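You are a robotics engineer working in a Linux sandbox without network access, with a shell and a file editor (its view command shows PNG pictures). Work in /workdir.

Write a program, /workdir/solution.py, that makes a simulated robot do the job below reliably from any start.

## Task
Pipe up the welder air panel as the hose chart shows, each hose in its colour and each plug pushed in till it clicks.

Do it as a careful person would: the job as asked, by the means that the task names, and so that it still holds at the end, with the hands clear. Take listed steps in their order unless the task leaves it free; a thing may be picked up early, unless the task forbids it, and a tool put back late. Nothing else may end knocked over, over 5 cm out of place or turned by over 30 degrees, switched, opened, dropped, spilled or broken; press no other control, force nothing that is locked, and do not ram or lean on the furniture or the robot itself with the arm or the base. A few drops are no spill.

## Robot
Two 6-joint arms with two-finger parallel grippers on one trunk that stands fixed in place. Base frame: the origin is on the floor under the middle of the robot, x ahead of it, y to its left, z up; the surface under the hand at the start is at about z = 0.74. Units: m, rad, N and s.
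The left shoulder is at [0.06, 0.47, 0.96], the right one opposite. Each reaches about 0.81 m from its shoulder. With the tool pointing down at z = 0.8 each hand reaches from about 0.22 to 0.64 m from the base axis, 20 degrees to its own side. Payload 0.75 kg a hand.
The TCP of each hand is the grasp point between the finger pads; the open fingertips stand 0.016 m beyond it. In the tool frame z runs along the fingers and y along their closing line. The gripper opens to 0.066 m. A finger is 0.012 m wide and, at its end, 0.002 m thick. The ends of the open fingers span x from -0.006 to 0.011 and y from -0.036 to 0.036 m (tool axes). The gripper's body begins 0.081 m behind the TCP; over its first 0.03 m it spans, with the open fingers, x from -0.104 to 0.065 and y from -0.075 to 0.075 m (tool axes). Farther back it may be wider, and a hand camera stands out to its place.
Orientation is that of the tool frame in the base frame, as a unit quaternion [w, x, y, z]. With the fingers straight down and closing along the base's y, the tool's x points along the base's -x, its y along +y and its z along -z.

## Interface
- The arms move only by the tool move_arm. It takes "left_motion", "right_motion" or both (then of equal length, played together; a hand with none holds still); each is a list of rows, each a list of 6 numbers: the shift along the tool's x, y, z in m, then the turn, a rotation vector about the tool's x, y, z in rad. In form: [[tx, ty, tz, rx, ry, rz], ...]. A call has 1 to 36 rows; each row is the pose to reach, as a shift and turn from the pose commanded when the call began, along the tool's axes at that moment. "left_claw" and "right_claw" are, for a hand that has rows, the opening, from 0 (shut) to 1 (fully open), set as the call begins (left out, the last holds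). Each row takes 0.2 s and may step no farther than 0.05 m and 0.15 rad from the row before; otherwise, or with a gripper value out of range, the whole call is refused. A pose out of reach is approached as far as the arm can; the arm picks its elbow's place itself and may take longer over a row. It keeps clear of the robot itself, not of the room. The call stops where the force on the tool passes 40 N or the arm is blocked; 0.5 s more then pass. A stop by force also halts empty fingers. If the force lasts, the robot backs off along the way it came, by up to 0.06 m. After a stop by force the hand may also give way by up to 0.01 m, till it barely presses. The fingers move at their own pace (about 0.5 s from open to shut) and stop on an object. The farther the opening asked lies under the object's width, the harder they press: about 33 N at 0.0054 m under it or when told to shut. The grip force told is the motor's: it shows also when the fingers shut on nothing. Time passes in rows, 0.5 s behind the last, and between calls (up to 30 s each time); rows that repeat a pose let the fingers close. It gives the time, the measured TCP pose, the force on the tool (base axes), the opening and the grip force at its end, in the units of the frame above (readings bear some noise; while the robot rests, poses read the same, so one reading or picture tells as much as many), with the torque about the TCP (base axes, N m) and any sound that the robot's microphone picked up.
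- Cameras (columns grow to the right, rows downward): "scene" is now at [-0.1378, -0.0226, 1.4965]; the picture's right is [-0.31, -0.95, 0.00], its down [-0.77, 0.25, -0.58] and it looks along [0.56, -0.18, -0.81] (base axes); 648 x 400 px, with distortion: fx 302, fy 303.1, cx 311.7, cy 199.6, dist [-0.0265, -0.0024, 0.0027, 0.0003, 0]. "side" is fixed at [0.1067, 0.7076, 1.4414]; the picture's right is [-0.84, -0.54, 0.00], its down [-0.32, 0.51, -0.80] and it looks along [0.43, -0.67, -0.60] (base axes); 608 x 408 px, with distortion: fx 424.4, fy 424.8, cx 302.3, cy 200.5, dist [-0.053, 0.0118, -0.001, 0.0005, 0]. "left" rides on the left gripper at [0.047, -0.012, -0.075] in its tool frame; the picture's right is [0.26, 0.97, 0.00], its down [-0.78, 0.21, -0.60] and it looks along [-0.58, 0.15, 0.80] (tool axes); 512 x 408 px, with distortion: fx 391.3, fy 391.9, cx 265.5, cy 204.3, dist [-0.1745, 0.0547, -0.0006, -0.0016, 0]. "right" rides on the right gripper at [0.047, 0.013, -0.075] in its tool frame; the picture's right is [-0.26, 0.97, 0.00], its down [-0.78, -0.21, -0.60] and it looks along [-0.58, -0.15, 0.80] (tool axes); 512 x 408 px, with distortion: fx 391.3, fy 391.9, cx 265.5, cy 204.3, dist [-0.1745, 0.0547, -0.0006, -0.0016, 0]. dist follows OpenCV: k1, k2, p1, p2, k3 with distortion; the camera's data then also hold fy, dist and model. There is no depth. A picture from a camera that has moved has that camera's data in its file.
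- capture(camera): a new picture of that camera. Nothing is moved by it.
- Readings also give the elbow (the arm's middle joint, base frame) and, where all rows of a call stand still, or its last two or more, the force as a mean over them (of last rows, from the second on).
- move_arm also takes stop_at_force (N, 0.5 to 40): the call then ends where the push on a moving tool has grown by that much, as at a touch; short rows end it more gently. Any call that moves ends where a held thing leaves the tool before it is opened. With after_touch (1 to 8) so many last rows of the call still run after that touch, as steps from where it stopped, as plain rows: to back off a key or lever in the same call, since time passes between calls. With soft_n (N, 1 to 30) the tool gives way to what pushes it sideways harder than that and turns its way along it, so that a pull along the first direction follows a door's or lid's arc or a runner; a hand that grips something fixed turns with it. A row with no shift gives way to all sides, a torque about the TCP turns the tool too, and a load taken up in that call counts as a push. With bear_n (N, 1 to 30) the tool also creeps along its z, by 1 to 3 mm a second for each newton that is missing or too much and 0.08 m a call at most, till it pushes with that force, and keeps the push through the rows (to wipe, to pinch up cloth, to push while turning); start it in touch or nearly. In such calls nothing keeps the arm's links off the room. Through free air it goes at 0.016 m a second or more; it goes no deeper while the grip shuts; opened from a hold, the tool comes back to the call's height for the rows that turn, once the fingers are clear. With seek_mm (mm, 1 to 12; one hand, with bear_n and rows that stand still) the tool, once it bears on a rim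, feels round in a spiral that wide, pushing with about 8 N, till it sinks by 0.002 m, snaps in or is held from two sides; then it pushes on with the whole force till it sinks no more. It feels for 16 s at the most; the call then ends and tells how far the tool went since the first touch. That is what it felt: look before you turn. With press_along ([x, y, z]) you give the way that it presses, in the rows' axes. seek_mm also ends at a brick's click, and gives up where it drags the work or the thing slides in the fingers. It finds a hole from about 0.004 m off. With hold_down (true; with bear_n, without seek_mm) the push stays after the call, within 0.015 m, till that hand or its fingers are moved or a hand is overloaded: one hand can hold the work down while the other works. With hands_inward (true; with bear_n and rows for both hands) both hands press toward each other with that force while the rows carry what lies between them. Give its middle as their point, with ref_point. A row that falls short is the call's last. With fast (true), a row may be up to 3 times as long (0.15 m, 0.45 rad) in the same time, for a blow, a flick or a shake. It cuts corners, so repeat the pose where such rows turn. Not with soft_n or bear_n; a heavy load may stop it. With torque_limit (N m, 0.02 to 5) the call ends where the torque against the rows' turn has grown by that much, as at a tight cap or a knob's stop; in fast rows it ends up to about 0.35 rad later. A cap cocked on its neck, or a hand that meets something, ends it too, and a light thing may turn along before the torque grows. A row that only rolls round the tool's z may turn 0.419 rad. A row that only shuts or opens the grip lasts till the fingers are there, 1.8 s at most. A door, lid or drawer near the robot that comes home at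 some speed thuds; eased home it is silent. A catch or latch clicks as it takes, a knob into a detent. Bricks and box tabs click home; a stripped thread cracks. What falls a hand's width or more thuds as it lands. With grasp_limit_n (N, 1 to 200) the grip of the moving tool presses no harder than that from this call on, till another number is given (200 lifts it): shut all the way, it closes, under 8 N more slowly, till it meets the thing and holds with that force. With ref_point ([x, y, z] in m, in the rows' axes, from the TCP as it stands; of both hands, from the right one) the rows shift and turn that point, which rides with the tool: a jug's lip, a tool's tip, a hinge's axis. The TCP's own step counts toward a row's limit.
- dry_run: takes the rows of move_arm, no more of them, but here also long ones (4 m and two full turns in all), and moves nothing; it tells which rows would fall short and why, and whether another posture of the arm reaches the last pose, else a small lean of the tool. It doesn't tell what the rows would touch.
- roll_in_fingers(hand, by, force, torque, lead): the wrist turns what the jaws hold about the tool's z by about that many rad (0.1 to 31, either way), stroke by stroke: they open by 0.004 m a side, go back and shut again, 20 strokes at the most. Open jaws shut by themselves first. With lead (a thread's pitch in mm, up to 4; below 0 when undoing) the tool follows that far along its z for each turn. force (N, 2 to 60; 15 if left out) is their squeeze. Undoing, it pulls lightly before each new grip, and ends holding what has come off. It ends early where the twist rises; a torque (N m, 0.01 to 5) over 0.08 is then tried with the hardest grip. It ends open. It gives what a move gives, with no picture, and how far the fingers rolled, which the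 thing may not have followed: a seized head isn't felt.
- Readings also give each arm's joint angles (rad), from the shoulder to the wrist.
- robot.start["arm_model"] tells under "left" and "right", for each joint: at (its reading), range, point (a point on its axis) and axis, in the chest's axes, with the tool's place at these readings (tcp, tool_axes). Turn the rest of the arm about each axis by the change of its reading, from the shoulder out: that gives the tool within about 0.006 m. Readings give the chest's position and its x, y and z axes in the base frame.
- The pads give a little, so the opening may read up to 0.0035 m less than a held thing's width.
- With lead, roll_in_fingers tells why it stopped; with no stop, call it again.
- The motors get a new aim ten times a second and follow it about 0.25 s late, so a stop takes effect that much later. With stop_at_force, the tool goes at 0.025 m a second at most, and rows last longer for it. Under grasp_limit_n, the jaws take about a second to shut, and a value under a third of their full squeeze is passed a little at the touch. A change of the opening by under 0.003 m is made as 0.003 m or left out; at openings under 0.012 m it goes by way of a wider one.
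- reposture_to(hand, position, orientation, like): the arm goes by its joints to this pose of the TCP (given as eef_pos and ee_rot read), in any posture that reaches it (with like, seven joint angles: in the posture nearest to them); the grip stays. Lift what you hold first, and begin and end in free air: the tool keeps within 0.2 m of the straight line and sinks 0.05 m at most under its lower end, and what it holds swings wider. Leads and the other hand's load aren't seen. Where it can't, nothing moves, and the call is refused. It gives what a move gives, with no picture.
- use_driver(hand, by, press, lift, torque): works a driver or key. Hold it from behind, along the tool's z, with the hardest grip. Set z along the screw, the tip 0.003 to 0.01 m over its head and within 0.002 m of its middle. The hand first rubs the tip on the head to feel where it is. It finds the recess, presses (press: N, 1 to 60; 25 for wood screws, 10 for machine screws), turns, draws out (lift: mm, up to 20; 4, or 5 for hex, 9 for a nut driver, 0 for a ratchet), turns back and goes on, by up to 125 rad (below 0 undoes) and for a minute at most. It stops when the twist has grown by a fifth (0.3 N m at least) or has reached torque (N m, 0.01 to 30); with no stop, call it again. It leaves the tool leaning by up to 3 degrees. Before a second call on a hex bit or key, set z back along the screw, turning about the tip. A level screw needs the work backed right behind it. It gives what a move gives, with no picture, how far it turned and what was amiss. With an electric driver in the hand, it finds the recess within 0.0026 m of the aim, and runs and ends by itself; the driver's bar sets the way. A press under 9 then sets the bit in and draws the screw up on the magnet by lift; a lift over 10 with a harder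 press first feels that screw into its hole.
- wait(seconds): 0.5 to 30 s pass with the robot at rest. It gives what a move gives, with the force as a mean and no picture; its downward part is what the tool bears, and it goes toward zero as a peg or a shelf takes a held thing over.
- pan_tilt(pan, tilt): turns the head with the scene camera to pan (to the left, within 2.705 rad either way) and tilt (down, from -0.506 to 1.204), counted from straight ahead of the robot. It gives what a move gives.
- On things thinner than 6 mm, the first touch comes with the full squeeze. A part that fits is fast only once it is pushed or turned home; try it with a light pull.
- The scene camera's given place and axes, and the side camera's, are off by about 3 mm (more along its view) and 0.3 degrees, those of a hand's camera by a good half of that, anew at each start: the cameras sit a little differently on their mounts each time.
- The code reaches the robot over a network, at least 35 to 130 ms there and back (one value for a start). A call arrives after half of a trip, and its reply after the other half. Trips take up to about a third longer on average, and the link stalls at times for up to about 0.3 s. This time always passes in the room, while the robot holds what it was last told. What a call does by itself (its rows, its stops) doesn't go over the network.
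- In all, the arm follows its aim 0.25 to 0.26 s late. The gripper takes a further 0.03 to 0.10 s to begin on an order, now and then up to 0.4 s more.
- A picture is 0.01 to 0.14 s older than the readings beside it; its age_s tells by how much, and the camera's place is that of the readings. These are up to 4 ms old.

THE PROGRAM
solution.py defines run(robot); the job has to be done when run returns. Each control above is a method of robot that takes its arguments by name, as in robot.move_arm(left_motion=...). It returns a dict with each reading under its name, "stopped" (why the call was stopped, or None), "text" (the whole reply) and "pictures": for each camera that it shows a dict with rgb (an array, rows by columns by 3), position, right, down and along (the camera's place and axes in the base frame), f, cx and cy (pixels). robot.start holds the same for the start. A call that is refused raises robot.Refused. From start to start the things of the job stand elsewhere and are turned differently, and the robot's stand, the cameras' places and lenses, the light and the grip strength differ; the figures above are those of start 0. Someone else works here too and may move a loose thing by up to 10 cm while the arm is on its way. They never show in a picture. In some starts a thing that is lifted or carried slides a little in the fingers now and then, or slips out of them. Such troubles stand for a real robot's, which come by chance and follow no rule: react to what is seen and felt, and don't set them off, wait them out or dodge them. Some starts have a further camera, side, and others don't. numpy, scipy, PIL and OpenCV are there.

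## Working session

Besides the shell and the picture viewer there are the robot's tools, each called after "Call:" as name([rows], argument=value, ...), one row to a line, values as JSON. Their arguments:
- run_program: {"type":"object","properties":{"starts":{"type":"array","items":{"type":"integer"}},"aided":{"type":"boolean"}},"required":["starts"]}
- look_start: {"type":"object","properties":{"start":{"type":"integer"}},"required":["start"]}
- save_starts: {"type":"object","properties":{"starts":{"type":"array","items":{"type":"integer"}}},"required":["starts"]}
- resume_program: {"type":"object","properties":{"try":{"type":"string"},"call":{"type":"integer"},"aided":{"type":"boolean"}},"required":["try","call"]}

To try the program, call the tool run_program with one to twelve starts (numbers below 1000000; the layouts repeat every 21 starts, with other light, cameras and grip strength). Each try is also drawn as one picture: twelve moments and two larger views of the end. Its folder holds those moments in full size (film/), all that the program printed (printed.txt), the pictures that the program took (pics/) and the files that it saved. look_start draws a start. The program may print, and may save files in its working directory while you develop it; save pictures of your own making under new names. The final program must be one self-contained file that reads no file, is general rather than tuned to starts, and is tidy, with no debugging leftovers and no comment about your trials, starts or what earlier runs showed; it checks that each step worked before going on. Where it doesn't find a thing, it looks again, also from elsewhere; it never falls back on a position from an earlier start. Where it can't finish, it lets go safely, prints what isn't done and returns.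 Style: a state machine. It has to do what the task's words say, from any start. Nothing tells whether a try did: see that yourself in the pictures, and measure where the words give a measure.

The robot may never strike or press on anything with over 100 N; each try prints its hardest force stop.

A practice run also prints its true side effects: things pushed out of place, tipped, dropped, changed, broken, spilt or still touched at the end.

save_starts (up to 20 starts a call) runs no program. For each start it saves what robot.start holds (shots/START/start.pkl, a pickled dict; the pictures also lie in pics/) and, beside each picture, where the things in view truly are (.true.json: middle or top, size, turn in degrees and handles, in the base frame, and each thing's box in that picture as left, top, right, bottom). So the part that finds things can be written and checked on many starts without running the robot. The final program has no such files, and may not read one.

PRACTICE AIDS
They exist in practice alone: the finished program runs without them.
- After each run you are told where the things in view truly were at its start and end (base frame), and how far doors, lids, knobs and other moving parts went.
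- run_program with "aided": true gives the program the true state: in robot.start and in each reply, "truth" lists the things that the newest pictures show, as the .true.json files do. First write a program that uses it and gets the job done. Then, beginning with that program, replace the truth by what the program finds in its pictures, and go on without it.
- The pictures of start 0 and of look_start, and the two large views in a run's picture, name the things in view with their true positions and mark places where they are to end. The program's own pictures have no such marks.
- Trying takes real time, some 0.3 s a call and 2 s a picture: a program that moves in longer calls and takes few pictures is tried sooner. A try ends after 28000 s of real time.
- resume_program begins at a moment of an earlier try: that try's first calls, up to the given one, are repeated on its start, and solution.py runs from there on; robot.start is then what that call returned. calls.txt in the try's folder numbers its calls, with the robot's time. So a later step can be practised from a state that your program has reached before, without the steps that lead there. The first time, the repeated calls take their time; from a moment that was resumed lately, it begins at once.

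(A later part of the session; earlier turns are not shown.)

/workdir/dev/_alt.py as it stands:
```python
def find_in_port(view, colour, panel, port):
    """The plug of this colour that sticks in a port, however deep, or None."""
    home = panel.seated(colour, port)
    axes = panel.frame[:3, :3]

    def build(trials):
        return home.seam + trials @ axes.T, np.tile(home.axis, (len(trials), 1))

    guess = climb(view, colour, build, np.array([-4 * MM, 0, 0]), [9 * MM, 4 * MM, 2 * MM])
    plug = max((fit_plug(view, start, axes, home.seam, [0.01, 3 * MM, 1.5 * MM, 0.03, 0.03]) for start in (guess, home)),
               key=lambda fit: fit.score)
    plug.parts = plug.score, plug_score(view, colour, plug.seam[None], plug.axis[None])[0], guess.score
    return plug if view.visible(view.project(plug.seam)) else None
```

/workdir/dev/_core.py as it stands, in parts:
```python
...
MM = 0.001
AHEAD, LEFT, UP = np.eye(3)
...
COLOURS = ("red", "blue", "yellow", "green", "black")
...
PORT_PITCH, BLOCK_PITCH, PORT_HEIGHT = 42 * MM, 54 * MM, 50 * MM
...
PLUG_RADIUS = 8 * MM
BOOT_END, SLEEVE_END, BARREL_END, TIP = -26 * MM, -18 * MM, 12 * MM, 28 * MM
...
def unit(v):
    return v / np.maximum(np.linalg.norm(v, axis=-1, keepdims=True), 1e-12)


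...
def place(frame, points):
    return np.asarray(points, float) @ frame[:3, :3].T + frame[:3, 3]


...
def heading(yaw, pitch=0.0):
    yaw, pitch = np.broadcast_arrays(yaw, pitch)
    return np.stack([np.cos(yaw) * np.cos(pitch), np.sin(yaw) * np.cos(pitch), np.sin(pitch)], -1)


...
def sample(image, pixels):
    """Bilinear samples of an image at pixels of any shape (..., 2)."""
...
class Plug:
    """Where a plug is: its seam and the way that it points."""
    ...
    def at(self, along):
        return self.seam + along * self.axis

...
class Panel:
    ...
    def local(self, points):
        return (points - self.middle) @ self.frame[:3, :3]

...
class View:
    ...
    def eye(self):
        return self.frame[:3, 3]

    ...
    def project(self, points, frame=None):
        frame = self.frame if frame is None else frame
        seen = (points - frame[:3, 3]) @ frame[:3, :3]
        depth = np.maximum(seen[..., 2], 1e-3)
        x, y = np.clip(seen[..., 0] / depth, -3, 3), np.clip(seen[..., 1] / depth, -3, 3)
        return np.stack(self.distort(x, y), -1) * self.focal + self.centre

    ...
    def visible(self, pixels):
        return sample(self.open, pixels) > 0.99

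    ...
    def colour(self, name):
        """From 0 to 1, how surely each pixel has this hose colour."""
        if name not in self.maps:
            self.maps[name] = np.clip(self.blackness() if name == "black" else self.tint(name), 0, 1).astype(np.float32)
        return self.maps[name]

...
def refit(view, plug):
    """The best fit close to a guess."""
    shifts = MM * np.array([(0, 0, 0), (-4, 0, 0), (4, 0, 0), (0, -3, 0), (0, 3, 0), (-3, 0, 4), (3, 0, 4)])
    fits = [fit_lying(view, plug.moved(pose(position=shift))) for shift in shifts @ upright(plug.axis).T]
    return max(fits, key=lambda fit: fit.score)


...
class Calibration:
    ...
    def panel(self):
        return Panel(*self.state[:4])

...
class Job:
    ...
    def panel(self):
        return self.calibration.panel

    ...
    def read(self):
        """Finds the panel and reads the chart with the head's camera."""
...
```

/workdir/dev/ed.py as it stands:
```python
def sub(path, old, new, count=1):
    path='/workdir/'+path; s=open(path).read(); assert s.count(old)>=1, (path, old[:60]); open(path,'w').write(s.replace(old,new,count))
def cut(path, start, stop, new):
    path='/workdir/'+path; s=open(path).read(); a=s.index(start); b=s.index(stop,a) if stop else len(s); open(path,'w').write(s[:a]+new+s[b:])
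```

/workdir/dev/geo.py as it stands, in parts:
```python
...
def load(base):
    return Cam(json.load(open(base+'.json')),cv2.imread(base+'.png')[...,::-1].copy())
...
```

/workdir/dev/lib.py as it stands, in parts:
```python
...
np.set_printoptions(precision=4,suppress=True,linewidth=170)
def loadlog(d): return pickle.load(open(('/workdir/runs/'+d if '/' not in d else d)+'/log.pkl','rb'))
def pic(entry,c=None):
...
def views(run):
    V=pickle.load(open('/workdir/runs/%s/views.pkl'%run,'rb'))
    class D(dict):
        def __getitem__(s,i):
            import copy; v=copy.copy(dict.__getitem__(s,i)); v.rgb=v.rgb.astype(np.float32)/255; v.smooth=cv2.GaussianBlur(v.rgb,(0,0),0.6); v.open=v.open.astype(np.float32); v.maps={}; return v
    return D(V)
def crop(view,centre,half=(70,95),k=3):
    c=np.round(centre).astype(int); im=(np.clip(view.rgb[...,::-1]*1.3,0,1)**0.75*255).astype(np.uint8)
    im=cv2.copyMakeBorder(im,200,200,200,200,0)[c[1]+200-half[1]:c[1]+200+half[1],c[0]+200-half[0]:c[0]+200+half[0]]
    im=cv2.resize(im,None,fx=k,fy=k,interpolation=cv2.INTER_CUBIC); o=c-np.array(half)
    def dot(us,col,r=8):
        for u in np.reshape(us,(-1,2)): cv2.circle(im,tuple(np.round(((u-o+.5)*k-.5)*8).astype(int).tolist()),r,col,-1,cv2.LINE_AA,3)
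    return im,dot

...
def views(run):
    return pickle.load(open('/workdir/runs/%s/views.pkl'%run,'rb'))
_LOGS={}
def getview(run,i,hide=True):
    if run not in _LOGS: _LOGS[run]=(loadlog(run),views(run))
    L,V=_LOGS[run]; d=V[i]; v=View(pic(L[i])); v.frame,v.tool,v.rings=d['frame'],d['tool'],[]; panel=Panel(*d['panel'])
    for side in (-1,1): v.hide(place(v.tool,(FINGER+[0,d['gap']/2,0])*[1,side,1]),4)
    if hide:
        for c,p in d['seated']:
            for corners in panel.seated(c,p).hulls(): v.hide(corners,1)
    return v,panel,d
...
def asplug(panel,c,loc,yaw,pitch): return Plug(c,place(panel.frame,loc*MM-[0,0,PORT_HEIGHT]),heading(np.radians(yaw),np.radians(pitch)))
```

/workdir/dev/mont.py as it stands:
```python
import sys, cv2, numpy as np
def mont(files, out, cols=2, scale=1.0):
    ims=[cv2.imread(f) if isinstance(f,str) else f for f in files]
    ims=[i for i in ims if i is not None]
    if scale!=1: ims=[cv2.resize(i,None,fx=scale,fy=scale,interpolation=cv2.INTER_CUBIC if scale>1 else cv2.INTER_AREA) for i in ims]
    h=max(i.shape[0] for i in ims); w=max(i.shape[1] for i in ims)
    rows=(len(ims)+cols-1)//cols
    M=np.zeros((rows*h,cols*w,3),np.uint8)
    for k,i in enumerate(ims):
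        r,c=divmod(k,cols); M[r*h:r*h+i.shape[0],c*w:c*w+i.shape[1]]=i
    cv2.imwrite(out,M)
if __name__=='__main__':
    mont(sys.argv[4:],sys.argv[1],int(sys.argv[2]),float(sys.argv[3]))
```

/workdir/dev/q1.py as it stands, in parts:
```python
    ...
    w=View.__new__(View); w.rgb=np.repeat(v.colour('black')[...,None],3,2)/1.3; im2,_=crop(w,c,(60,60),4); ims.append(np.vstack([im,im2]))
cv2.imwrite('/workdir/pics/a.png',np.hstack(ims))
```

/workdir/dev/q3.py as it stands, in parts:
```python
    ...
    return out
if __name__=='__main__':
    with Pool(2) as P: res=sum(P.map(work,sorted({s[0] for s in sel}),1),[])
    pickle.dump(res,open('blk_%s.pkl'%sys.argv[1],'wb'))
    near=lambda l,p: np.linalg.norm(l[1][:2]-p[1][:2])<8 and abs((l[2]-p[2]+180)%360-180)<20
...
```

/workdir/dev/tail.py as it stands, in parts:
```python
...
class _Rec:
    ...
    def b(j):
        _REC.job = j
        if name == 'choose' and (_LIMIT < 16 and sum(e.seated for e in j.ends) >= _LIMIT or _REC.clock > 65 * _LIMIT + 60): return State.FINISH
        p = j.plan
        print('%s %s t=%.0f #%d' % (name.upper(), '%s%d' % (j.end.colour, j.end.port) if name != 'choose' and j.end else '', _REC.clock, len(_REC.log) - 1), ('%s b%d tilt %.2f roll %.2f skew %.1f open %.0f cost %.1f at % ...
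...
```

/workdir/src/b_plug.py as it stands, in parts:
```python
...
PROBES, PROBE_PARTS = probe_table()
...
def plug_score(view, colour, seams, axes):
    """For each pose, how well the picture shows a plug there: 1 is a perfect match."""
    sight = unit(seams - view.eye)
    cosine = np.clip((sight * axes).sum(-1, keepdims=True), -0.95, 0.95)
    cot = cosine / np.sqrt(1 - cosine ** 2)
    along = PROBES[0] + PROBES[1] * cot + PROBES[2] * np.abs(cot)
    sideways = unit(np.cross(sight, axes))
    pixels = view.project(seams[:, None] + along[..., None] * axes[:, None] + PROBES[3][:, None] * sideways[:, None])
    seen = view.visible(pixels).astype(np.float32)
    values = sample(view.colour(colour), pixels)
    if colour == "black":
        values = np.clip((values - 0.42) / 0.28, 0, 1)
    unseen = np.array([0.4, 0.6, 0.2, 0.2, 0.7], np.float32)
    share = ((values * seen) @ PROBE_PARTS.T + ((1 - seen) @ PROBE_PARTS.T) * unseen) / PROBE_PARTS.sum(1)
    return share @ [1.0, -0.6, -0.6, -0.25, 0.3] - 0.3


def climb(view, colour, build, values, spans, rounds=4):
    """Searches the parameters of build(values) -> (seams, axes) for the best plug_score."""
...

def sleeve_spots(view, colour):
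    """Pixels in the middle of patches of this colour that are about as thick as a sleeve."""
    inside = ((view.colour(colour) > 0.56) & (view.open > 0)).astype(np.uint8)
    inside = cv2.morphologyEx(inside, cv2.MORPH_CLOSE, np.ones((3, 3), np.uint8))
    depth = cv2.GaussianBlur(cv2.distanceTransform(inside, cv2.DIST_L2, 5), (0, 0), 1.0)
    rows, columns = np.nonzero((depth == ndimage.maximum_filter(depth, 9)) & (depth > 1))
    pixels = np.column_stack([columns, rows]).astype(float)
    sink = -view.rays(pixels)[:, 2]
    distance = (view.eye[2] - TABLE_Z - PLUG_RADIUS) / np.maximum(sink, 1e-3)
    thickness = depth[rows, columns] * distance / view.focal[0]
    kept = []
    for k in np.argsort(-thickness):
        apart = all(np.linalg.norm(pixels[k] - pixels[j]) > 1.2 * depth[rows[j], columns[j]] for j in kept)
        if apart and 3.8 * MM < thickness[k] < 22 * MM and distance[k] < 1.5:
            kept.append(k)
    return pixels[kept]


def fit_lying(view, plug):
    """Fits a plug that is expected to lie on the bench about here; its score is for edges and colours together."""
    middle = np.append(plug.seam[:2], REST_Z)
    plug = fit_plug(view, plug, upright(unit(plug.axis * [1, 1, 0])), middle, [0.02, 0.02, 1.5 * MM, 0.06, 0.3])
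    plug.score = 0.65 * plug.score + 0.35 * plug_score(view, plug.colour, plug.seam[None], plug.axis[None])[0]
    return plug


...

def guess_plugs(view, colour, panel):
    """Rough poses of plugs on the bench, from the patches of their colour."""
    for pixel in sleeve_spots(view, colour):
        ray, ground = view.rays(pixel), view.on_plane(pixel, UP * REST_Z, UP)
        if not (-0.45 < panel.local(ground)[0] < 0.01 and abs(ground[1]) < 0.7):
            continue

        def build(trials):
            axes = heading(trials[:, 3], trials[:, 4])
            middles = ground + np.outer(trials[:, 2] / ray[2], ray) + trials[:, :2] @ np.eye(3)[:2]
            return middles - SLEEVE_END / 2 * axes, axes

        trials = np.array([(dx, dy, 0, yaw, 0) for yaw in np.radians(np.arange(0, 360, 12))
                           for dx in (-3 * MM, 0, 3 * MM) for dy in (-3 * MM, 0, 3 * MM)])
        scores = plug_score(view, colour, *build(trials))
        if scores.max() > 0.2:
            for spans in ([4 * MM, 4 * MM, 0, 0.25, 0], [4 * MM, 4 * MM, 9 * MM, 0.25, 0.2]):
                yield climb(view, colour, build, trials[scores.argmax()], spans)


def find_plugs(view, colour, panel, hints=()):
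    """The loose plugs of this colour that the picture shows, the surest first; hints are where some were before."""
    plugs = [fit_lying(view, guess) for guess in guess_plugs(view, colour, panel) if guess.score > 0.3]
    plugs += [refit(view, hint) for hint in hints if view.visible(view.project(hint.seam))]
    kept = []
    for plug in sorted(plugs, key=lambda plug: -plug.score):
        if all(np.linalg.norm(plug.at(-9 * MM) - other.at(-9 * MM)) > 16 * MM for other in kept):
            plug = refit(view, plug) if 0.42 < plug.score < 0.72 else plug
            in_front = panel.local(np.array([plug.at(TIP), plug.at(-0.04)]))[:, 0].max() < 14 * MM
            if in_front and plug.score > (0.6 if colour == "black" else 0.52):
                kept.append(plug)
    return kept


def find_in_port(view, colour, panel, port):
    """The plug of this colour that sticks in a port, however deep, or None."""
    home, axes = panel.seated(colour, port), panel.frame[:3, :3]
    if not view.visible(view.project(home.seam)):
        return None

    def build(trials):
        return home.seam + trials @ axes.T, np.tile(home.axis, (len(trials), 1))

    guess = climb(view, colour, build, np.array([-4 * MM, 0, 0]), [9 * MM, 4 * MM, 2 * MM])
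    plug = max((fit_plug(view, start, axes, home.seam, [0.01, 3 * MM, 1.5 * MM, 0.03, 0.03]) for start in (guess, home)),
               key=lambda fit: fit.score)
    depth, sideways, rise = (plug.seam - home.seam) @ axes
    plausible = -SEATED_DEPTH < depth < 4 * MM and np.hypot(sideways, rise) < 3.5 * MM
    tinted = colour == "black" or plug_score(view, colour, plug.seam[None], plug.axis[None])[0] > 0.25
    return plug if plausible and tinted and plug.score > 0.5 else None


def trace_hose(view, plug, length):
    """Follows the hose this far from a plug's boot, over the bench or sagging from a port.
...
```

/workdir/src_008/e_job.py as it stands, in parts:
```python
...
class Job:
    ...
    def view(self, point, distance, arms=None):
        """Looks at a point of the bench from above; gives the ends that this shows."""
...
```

```bash
cd /workdir/dev; cp -r ../src ../src_012; cat > q4.py <<'E'
from ed import *
cut('src/b_plug.py','def sleeve_spots','def fit_lying','''def sleeve_spots(view, colour, panel):
    """Points over the bench that are well inside a patch of this colour, as the middle of a sleeve is."""
    inside = cv2.morphologyEx((view.colour(colour) > 0.5).astype(np.uint8), cv2.MORPH_CLOSE, np.ones((3, 3), np.uint8))
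    depth = cv2.distanceTransform(inside, cv2.DIST_L2, 5) * view.open
    grid = np.mgrid[-0.42:-0.005:4 * MM, -0.76:0.76:4 * MM, -PORT_HEIGHT:0].reshape(3, -1).T
    spots = place(panel.frame, grid + PLUG_RADIUS * UP)
    distances = np.linalg.norm(spots - view.eye, axis=1)
    thickness = sample(depth, view.project(spots)) * distances / view.focal[0]
    return spots[(thickness > 3.5 * MM) & (distances < 0.6)]


''')
cut('src/b_plug.py','def guess_plugs','def find_plugs','''def guess_plugs(view, colour, panel):
    """Rough poses of plugs on the bench, from the patches of their colour."""
    spots, yaws = sleeve_spots(view, colour, panel), np.radians(np.arange(0, 360, 15))
    if len(spots) == 0:
        return
    scores = np.array([plug_score(view, colour, spots - SLEEVE_END / 2 * axis, axis[None]) for axis in heading(yaws)])
    for _ in range(6):
        way, best = np.unravel_index(scores.argmax(), scores.shape)
        if scores[way, best] < 0.15:
            return
        ground, ray = spots[best], unit(spots[best] - view.eye)
        scores[:, np.linalg.norm(spots - ground, axis=1) < 13 * MM] = 0

        def build(trials):
            axes = heading(trials[:, 3], trials[:, 4])
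            middles = ground + np.outer(trials[:, 2] / ray[2], ray) + trials[:, :2] @ np.eye(3)[:2]
            return middles - SLEEVE_END / 2 * axes, axes

        for spans in ([4 * MM, 4 * MM, 0, 0.25, 0], [4 * MM, 4 * MM, 9 * MM, 0.25, 0.2]):
            yield climb(view, colour, build, np.array([0, 0, 0, yaws[way], 0]), spans)


''')
E
python q4.py; sed -i 's/axes\[:, None\] + PROBES/axes[:, None] + PROBES/' ../src/b_plug.py; time python q3.py grid 12
```

```text
foot 52 missed 12 quantiles [0.   0.   0.65 0.73]
open 52 missed 14 quantiles [0.   0.   0.   0.76]
unlabelled 3 views 260 time 0.20
(np.float64(0.63), '010_start28', 701, [-79.0, -77.0, 9.0], -174)
(np.float64(0.62), '010_start29', 737, [-15.0, 92.0, 8.0], -3)
(np.float64(0.61), '010_start29', 454, [-55.0, 70.0, 8.0], 10)
real	0m28.015s
user	0m54.567s
sys	0m0.935s
```

```bash
cd /workdir/dev; cat > q5.py <<'E'
from lib import *
res=pickle.load(open('blk_%s.pkl'%sys.argv[1],'rb'))
near=lambda l,p: np.linalg.norm(l[1][:2]-p[1][:2])<8 and abs((l[2]-p[2]+180)%360-180)<20
ims=[]
for r in res:
    for l in r[3]:
        if max([p[0] for p in r[4] if near(l,p)],default=0)<float(sys.argv[2]):
            v,panel,d=getview(r[0],r[1]); p=asplug(panel,'black',*l[1:4]); f=refit(v,p)
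            e=(f.score-0.35*plug_score(v,'black',f.seam[None],f.axis[None])[0])/0.65
            im,dot=crop(v,v.project(p.seam),(55,55),2); dot(v.project(np.array([f.at(-0.018),f.seam,f.at(TIP)])),(0,0,255),16)
            cv2.putText(im,'%s:%d'%(r[0][1:3]+'_'+r[0][9:],r[1]),(3,14),0,0.5,(0,255,255),1); cv2.putText(im,'e%.2f c%.2f'%(e,plug_score(v,'black',f.seam[None],f.axis[None])[0]),(3,212),0,0.5,(0,0,255),2); ims.append(im)
ims=ims[:32]
while len(ims)%8: ims.append(ims[0]*0)
cv2.imwrite('/workdir/pics/a.png',np.vstack([np.hstack(ims[k:k+8]) for k in range(0,len(ims),8)]))
E
python q5.py grid 0.62
```

```text
(no output)
```

View /workdir/pics/a.png

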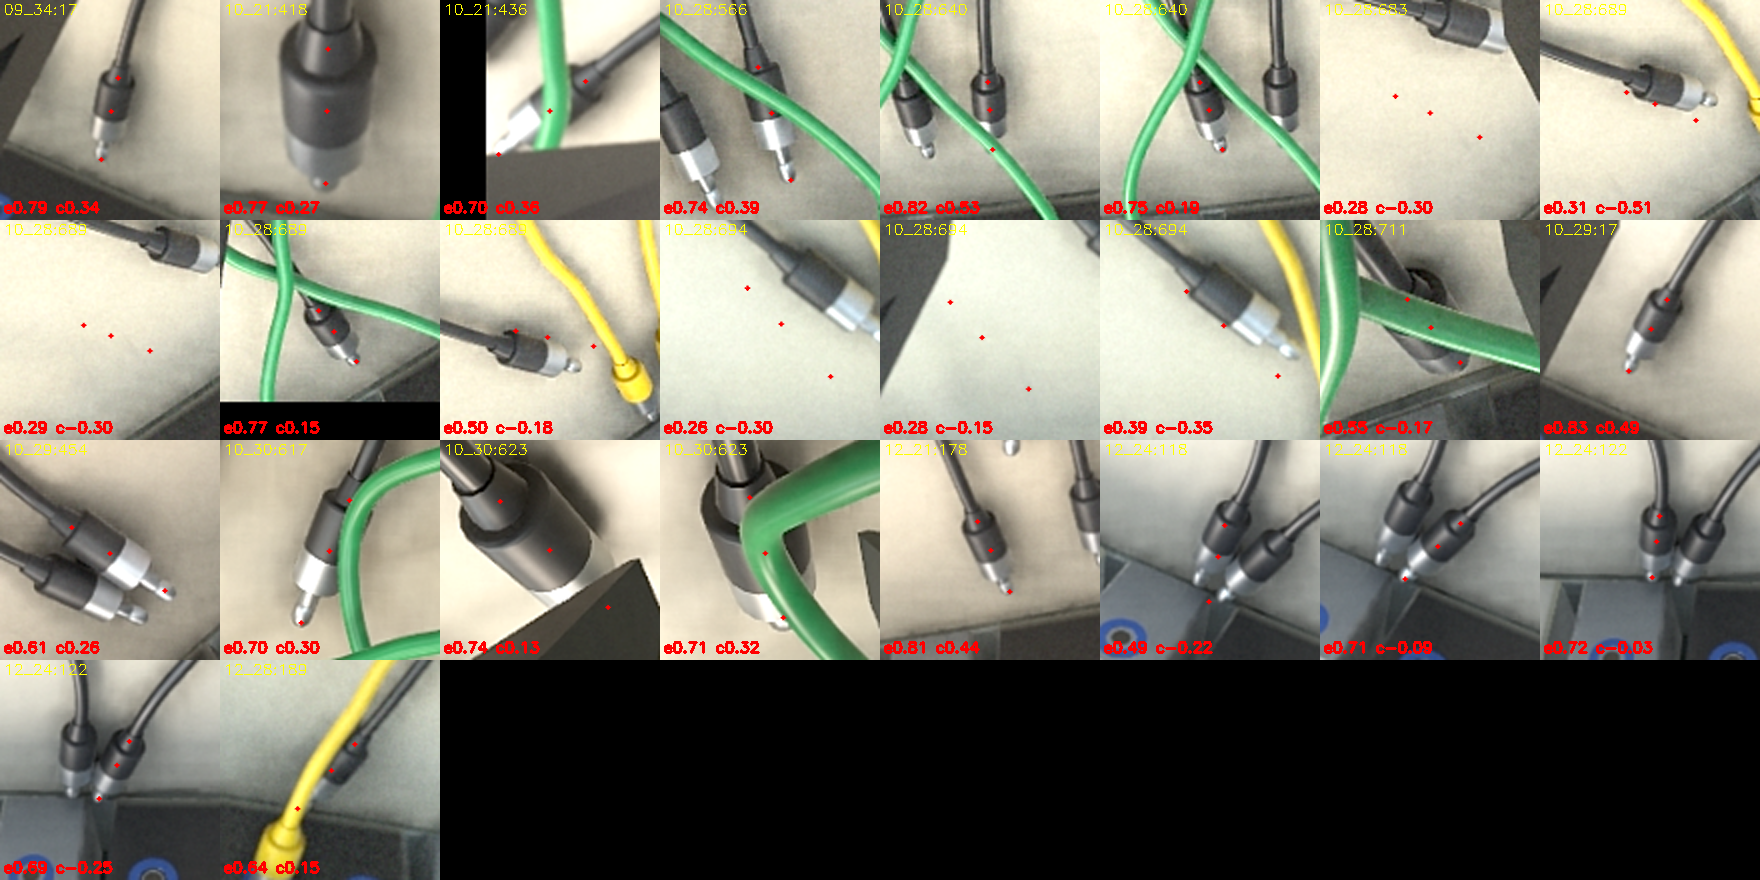

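```bash
cd /workdir/dev; sed -i "s/^sel+=/sel=[s for s in sel if not (s[0]=='010_start28' and 680<s[1]<700)]\nsel+=/" q3.py; cat > q4.py <<'E'
from ed import *
sub('src/b_plug.py','''        values = np.clip((values - 0.42) / 0.28, 0, 1)
''','''        sleeve = np.maximum(np.median(values[:, PROBE_PARTS[0]], axis=1, keepdims=True), 0.68)
        values = np.clip((values - sleeve + 0.22) / 0.18, 0, 1)
''')
E
python q4.py; time python q3.py rel 12; python q5.py rel 0.65
```

```text
foot 49 missed 9 quantiles [0.   0.   0.73 0.77]
open 42 missed 6 quantiles [0.   0.   0.73 0.8 ]
unlabelled 5 views 255 time 0.23
(np.float64(0.86), '010_start29', 673, [-14.0, 91.0, 8.0], -3)
(np.float64(0.84), '010_start29', 667, [-15.0, 92.0, 8.0], -3)
(np.float64(0.79), '010_start29', 737, [-15.0, 92.0, 8.0], -3)
(np.float64(0.6), '010_start29', 354, [-84.0, -18.0, 8.0], 164)
(np.float64(0.6), '010_start28', 701, [-47.0, -80.0, 9.0], -22)
real	0m31.425s
user	1m1.228s
sys	0m0.970s
```

View /workdir/pics/a.png

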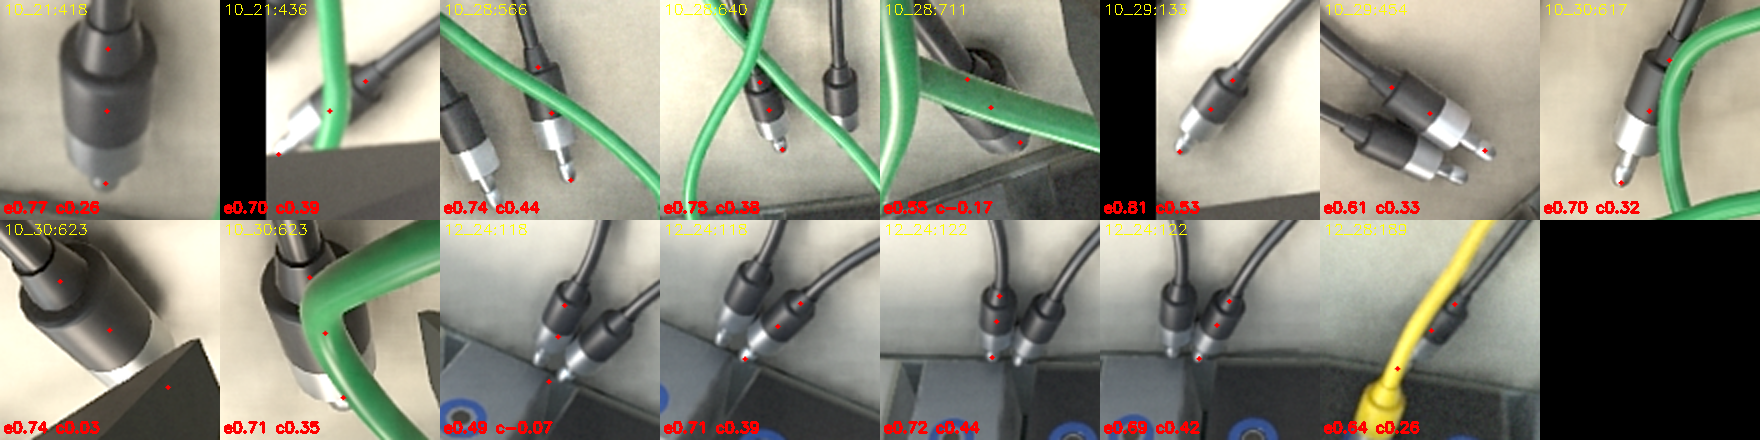

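```bash
cd /workdir/dev; sed -i 's/plug.score > (0.6 if colour == "black" else 0.52)/plug.score > 0.5/' ../src/b_plug.py; python q3.py low 0; cat > q6.py <<'E'
from lib import *
res=pickle.load(open('blk_%s.pkl'%sys.argv[1],'rb'))
near=lambda l,p: np.linalg.norm(l[1][:2]-p[1][:2])<8 and abs((l[2]-p[2]+180)%360-180)<20
ims=[]
for r in res:
    for q in r[4]:
        if q[0]<0.66:
            v,panel,d=getview(r[0],r[1]); f=asplug(panel,'black',q[1],q[2],0)
            c=plug_score(v,'black',f.seam[None],f.axis[None])[0]; t=trace_hose(v,f,0.05)
            im,dot=crop(v,v.project(f.seam),(55,55),2); dot(v.project(np.array([f.at(-0.018),f.seam,f.at(TIP)])),(0,0,255),16); dot(v.project(t[:,:3]),(255,0,255),12)
            cv2.putText(im,'%s:%d'%(r[0][1:3]+'_'+r[0][9:],r[1]),(3,14),0,0.5,(0,255,255),1); cv2.putText(im,'s%.2f c%.2f r%.2f'%(q[0],c,t[:,4].mean()),(3,212),0,0.5,(0,0,255),2); ims.append((q[0],im))
print(len(ims)); ims=[i[1] for i in sorted(ims,key=lambda i:-i[0])][:40]
while len(ims)%8: ims.append(ims[0]*0)
cv2.imwrite('/workdir/pics/a.png',np.vstack([np.hstack(ims[k:k+8]) for k in range(0,len(ims),8)]))
E
python q6.py low
```

```text
foot 49 missed 7 quantiles [0.   0.   0.73 0.77]
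open 42 missed 5 quantiles [0.   0.06 0.73 0.8 ]
unlabelled 66 views 255 time 0.22
73
```

View /workdir/pics/a.png

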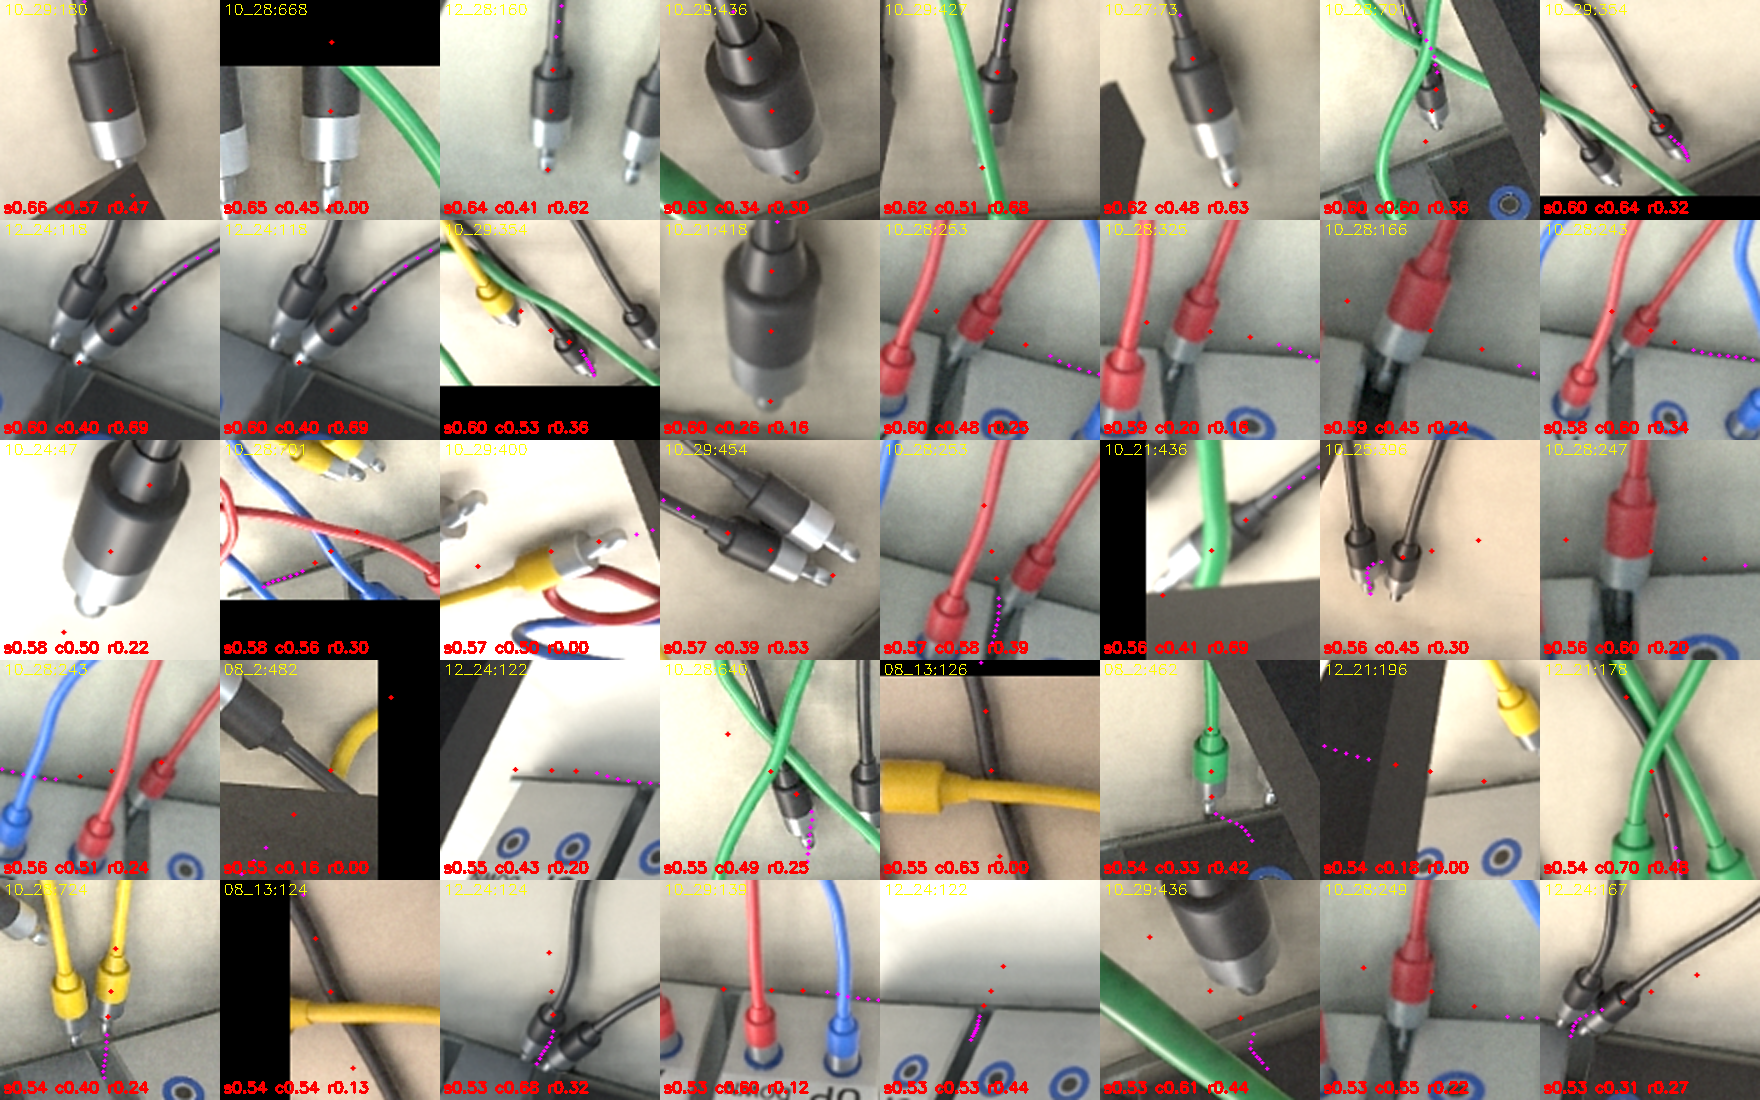

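```bash
cd /workdir/dev; cat > q4.py <<'E'
from ed import *
sub('src/b_plug.py','''    for _ in range(6):
        way, best''','''    for _ in range(10):
        way, best''')
sub('src/b_plug.py','''        scores[:, np.linalg.norm(spots - ground, axis=1) < 13 * MM] = 0
''','''        scores[np.ix_(np.cos(yaws - yaws[way]) > 0, np.linalg.norm(spots - ground, axis=1) < 13 * MM)] = 0
''')
cut('src/b_plug.py','def find_plugs','def find_in_port','''def find_plugs(view, colour, panel, hints=()):
    """The loose plugs of this colour that the picture shows, the surest first; hints are where some were before.

    A plug counts for more, the better a hose is seen to run from its boot.
    """
    plugs = [fit_lying(view, guess) for guess in guess_plugs(view, colour, panel) if guess.score > 0.3]
    plugs += [refit(view, hint) for hint in hints if view.visible(view.project(hint.seam))]
    plugs = distinct([plug for plug in plugs if plug.score > 0.42], 0.5)
    plugs = [refit(view, plug) if plug.score < 0.72 else plug for plug in plugs]
    for plug in plugs:
        strand = trace_hose(view, plug, 0.048)
        plug.score += np.clip(np.mean((strand[:, 4] - 0.45) * view.visible(view.project(strand[:, :3]))) / 2, -0.1, 0.08)
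    return [plug for plug in distinct(plugs, -1) if plug.score > (0.6 if colour == "black" else 0.55)
            and panel.local(np.array([plug.at(TIP), plug.at(-0.04)]))[:, 0].max() < 14 * MM]


''')
sub('src/b_plug.py','def find_plugs','''def distinct(plugs, likeness):
    """The plugs, best first, without those that lie in the place of a better one and point at least this much alike."""
    kept = []
    for plug in sorted(plugs, key=lambda plug: -plug.score):
        if all(np.linalg.norm(plug.at(-9 * MM) - other.at(-9 * MM)) > 13 * MM or plug.axis @ other.axis < likeness
               for other in kept):
            kept.append(plug)
    return kept


def find_plugs''')
E
python q4.py; python q3.py ridge 10; python q6.py ridge; cp ../pics/a.png ../pics/b.png; python q5.py ridge 0.1; python -c "
import cv2,numpy as np
a=cv2.imread('/workdir/pics/a.png');b=cv2.imread('/workdir/pics/b.png');cv2.imwrite('/workdir/pics/a.png',np.vstack([b,a]))"
```

```text
foot 49 missed 6 quantiles [0.   0.   0.77 0.84]
open 42 missed 4 quantiles [0.   0.62 0.69 0.83]
unlabelled 12 views 255 time 0.31
(np.float64(0.94), '010_start29', 673, [-14.0, 91.0, 8.0], -3)
(np.float64(0.92), '010_start29', 667, [-15.0, 92.0, 8.0], -3)
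(np.float64(0.87), '010_start29', 737, [-15.0, 92.0, 8.0], -3)
(np.float64(0.75), '012_start24', 167, [-26.0, -80.0, 8.0], -25)
(np.float64(0.69), '010_start30', 317, [-114.0, -26.0, 7.0], -33)
(np.float64(0.68), '012_start24', 118, [-26.0, -79.0, 8.0], -24)
(np.float64(0.67), '010_start29', 825, [-16.0, 91.0, 8.0], -4)
(np.float64(0.65), '012_start24', 118, [-31.0, -97.0, 8.0], -12)
(np.float64(0.64), '010_start29', 454, [-55.0, 71.0, 8.0], 14)
(np.float64(0.64), '010_start28', 701, [-47.0, -80.0, 9.0], -22)
14
```

View /workdir/pics/a.png

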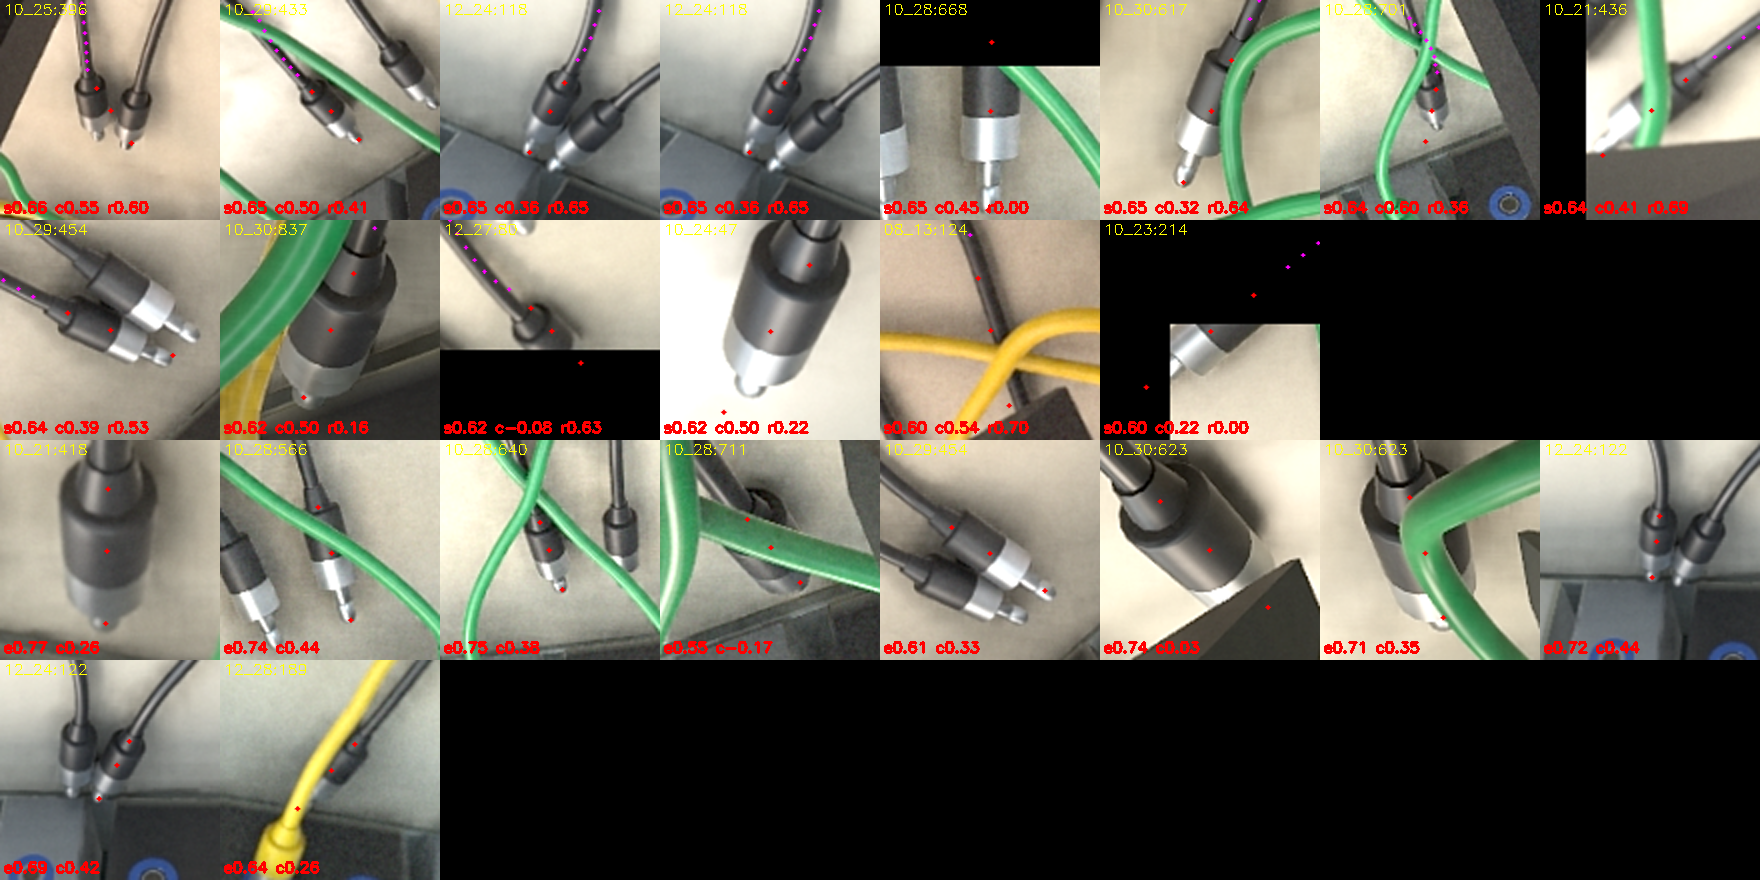

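```bash
cd /workdir/dev; sed -i 's/    for _ in range(10):\n        way/X/' ../src/b_plug.py; python - <<'E'
from ed import *
sub('src/b_plug.py','for _ in range(10):','for _ in range(14):')
sub('src/b_plug.py','if guess.score > 0.3]','if guess.score > 0.25]')
E
cat > q7.py <<'E'
from lib import *
import importlib.util,re,os
from multiprocessing import Pool
cv2.setNumThreads(1)
open('_alt.py','w').write(''.join(open(f).read() for f in sorted(glob.glob('/workdir/src_012/[a-z]_*.py'))))
import _alt
def work(run):
    V=views(run); out=[]; ids=[i for i in V if V[i]['held'] is None]; rng=np.random.default_rng(1)
    for i in rng.permutation(ids)[:14]:
        v,panel,d=getview(run,int(i))
        for c in COLOURS[:4]:
            t=time.process_time(); new=find_plugs(v,c,panel); t1=time.process_time(); old=_alt.find_plugs(v,c,panel); t2=time.process_time()
            m=lambda p,Q: [q for q in Q if np.linalg.norm(p.seam-q.seam)<0.005 and p.axis@q.axis>0.97]
            out.append((run,int(i),c,len(old),[(p.seam,p.axis,p.score) for p in old if not m(p,new)],[(p.seam,p.axis,p.score) for p in new if not m(p,old)],t1-t,t2-t1))
    import lib; lib._LOGS.clear()
    return out
if __name__=='__main__':
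    with Pool(2) as P: res=sum(P.map(work,[r for r in sorted(os.listdir('/workdir/runs')) if r[:3] in ('010','012')],1),[])
    print('old',sum(r[3] for r in res),'only old',sum(len(r[4]) for r in res),'only new',sum(len(r[5]) for r in res),'t new %.2f old %.2f'%(4*np.mean([r[6] for r in res]),4*np.mean([r[7] for r in res])))
    ims=[]
    for k,tag in ((4,'OLD'),(5,'NEW')):
        row=[]
        for r in res:
            for s,a,sc in r[k]:
                v,panel,d=getview(r[0],r[1]); f=Plug(r[2],s,a)
                im,dot=crop(v,v.project(f.seam),(55,55),2); dot(v.project(np.array([f.at(-0.018),f.seam,f.at(TIP)])),(255,0,255),16)
                cv2.putText(im,'%s %s %.2f'%(tag,r[2],sc),(3,212),0,0.5,(0,0,255),2); row.append((sc,im))
        ims+=[i[1] for i in sorted(row,key=lambda i:-i[0])][:24]
    while len(ims)%8: ims.append(ims[0]*0)
    cv2.imwrite('/workdir/pics/a.png',np.vstack([np.hstack(ims[k:k+8]) for k in range(0,len(ims),8)]))
E
time python q7.py
```

```text
old 333 only old 20 only new 76 t new 0.80 old 0.20
real	1m43.576s
user	3m19.500s
sys	0m1.195s
```

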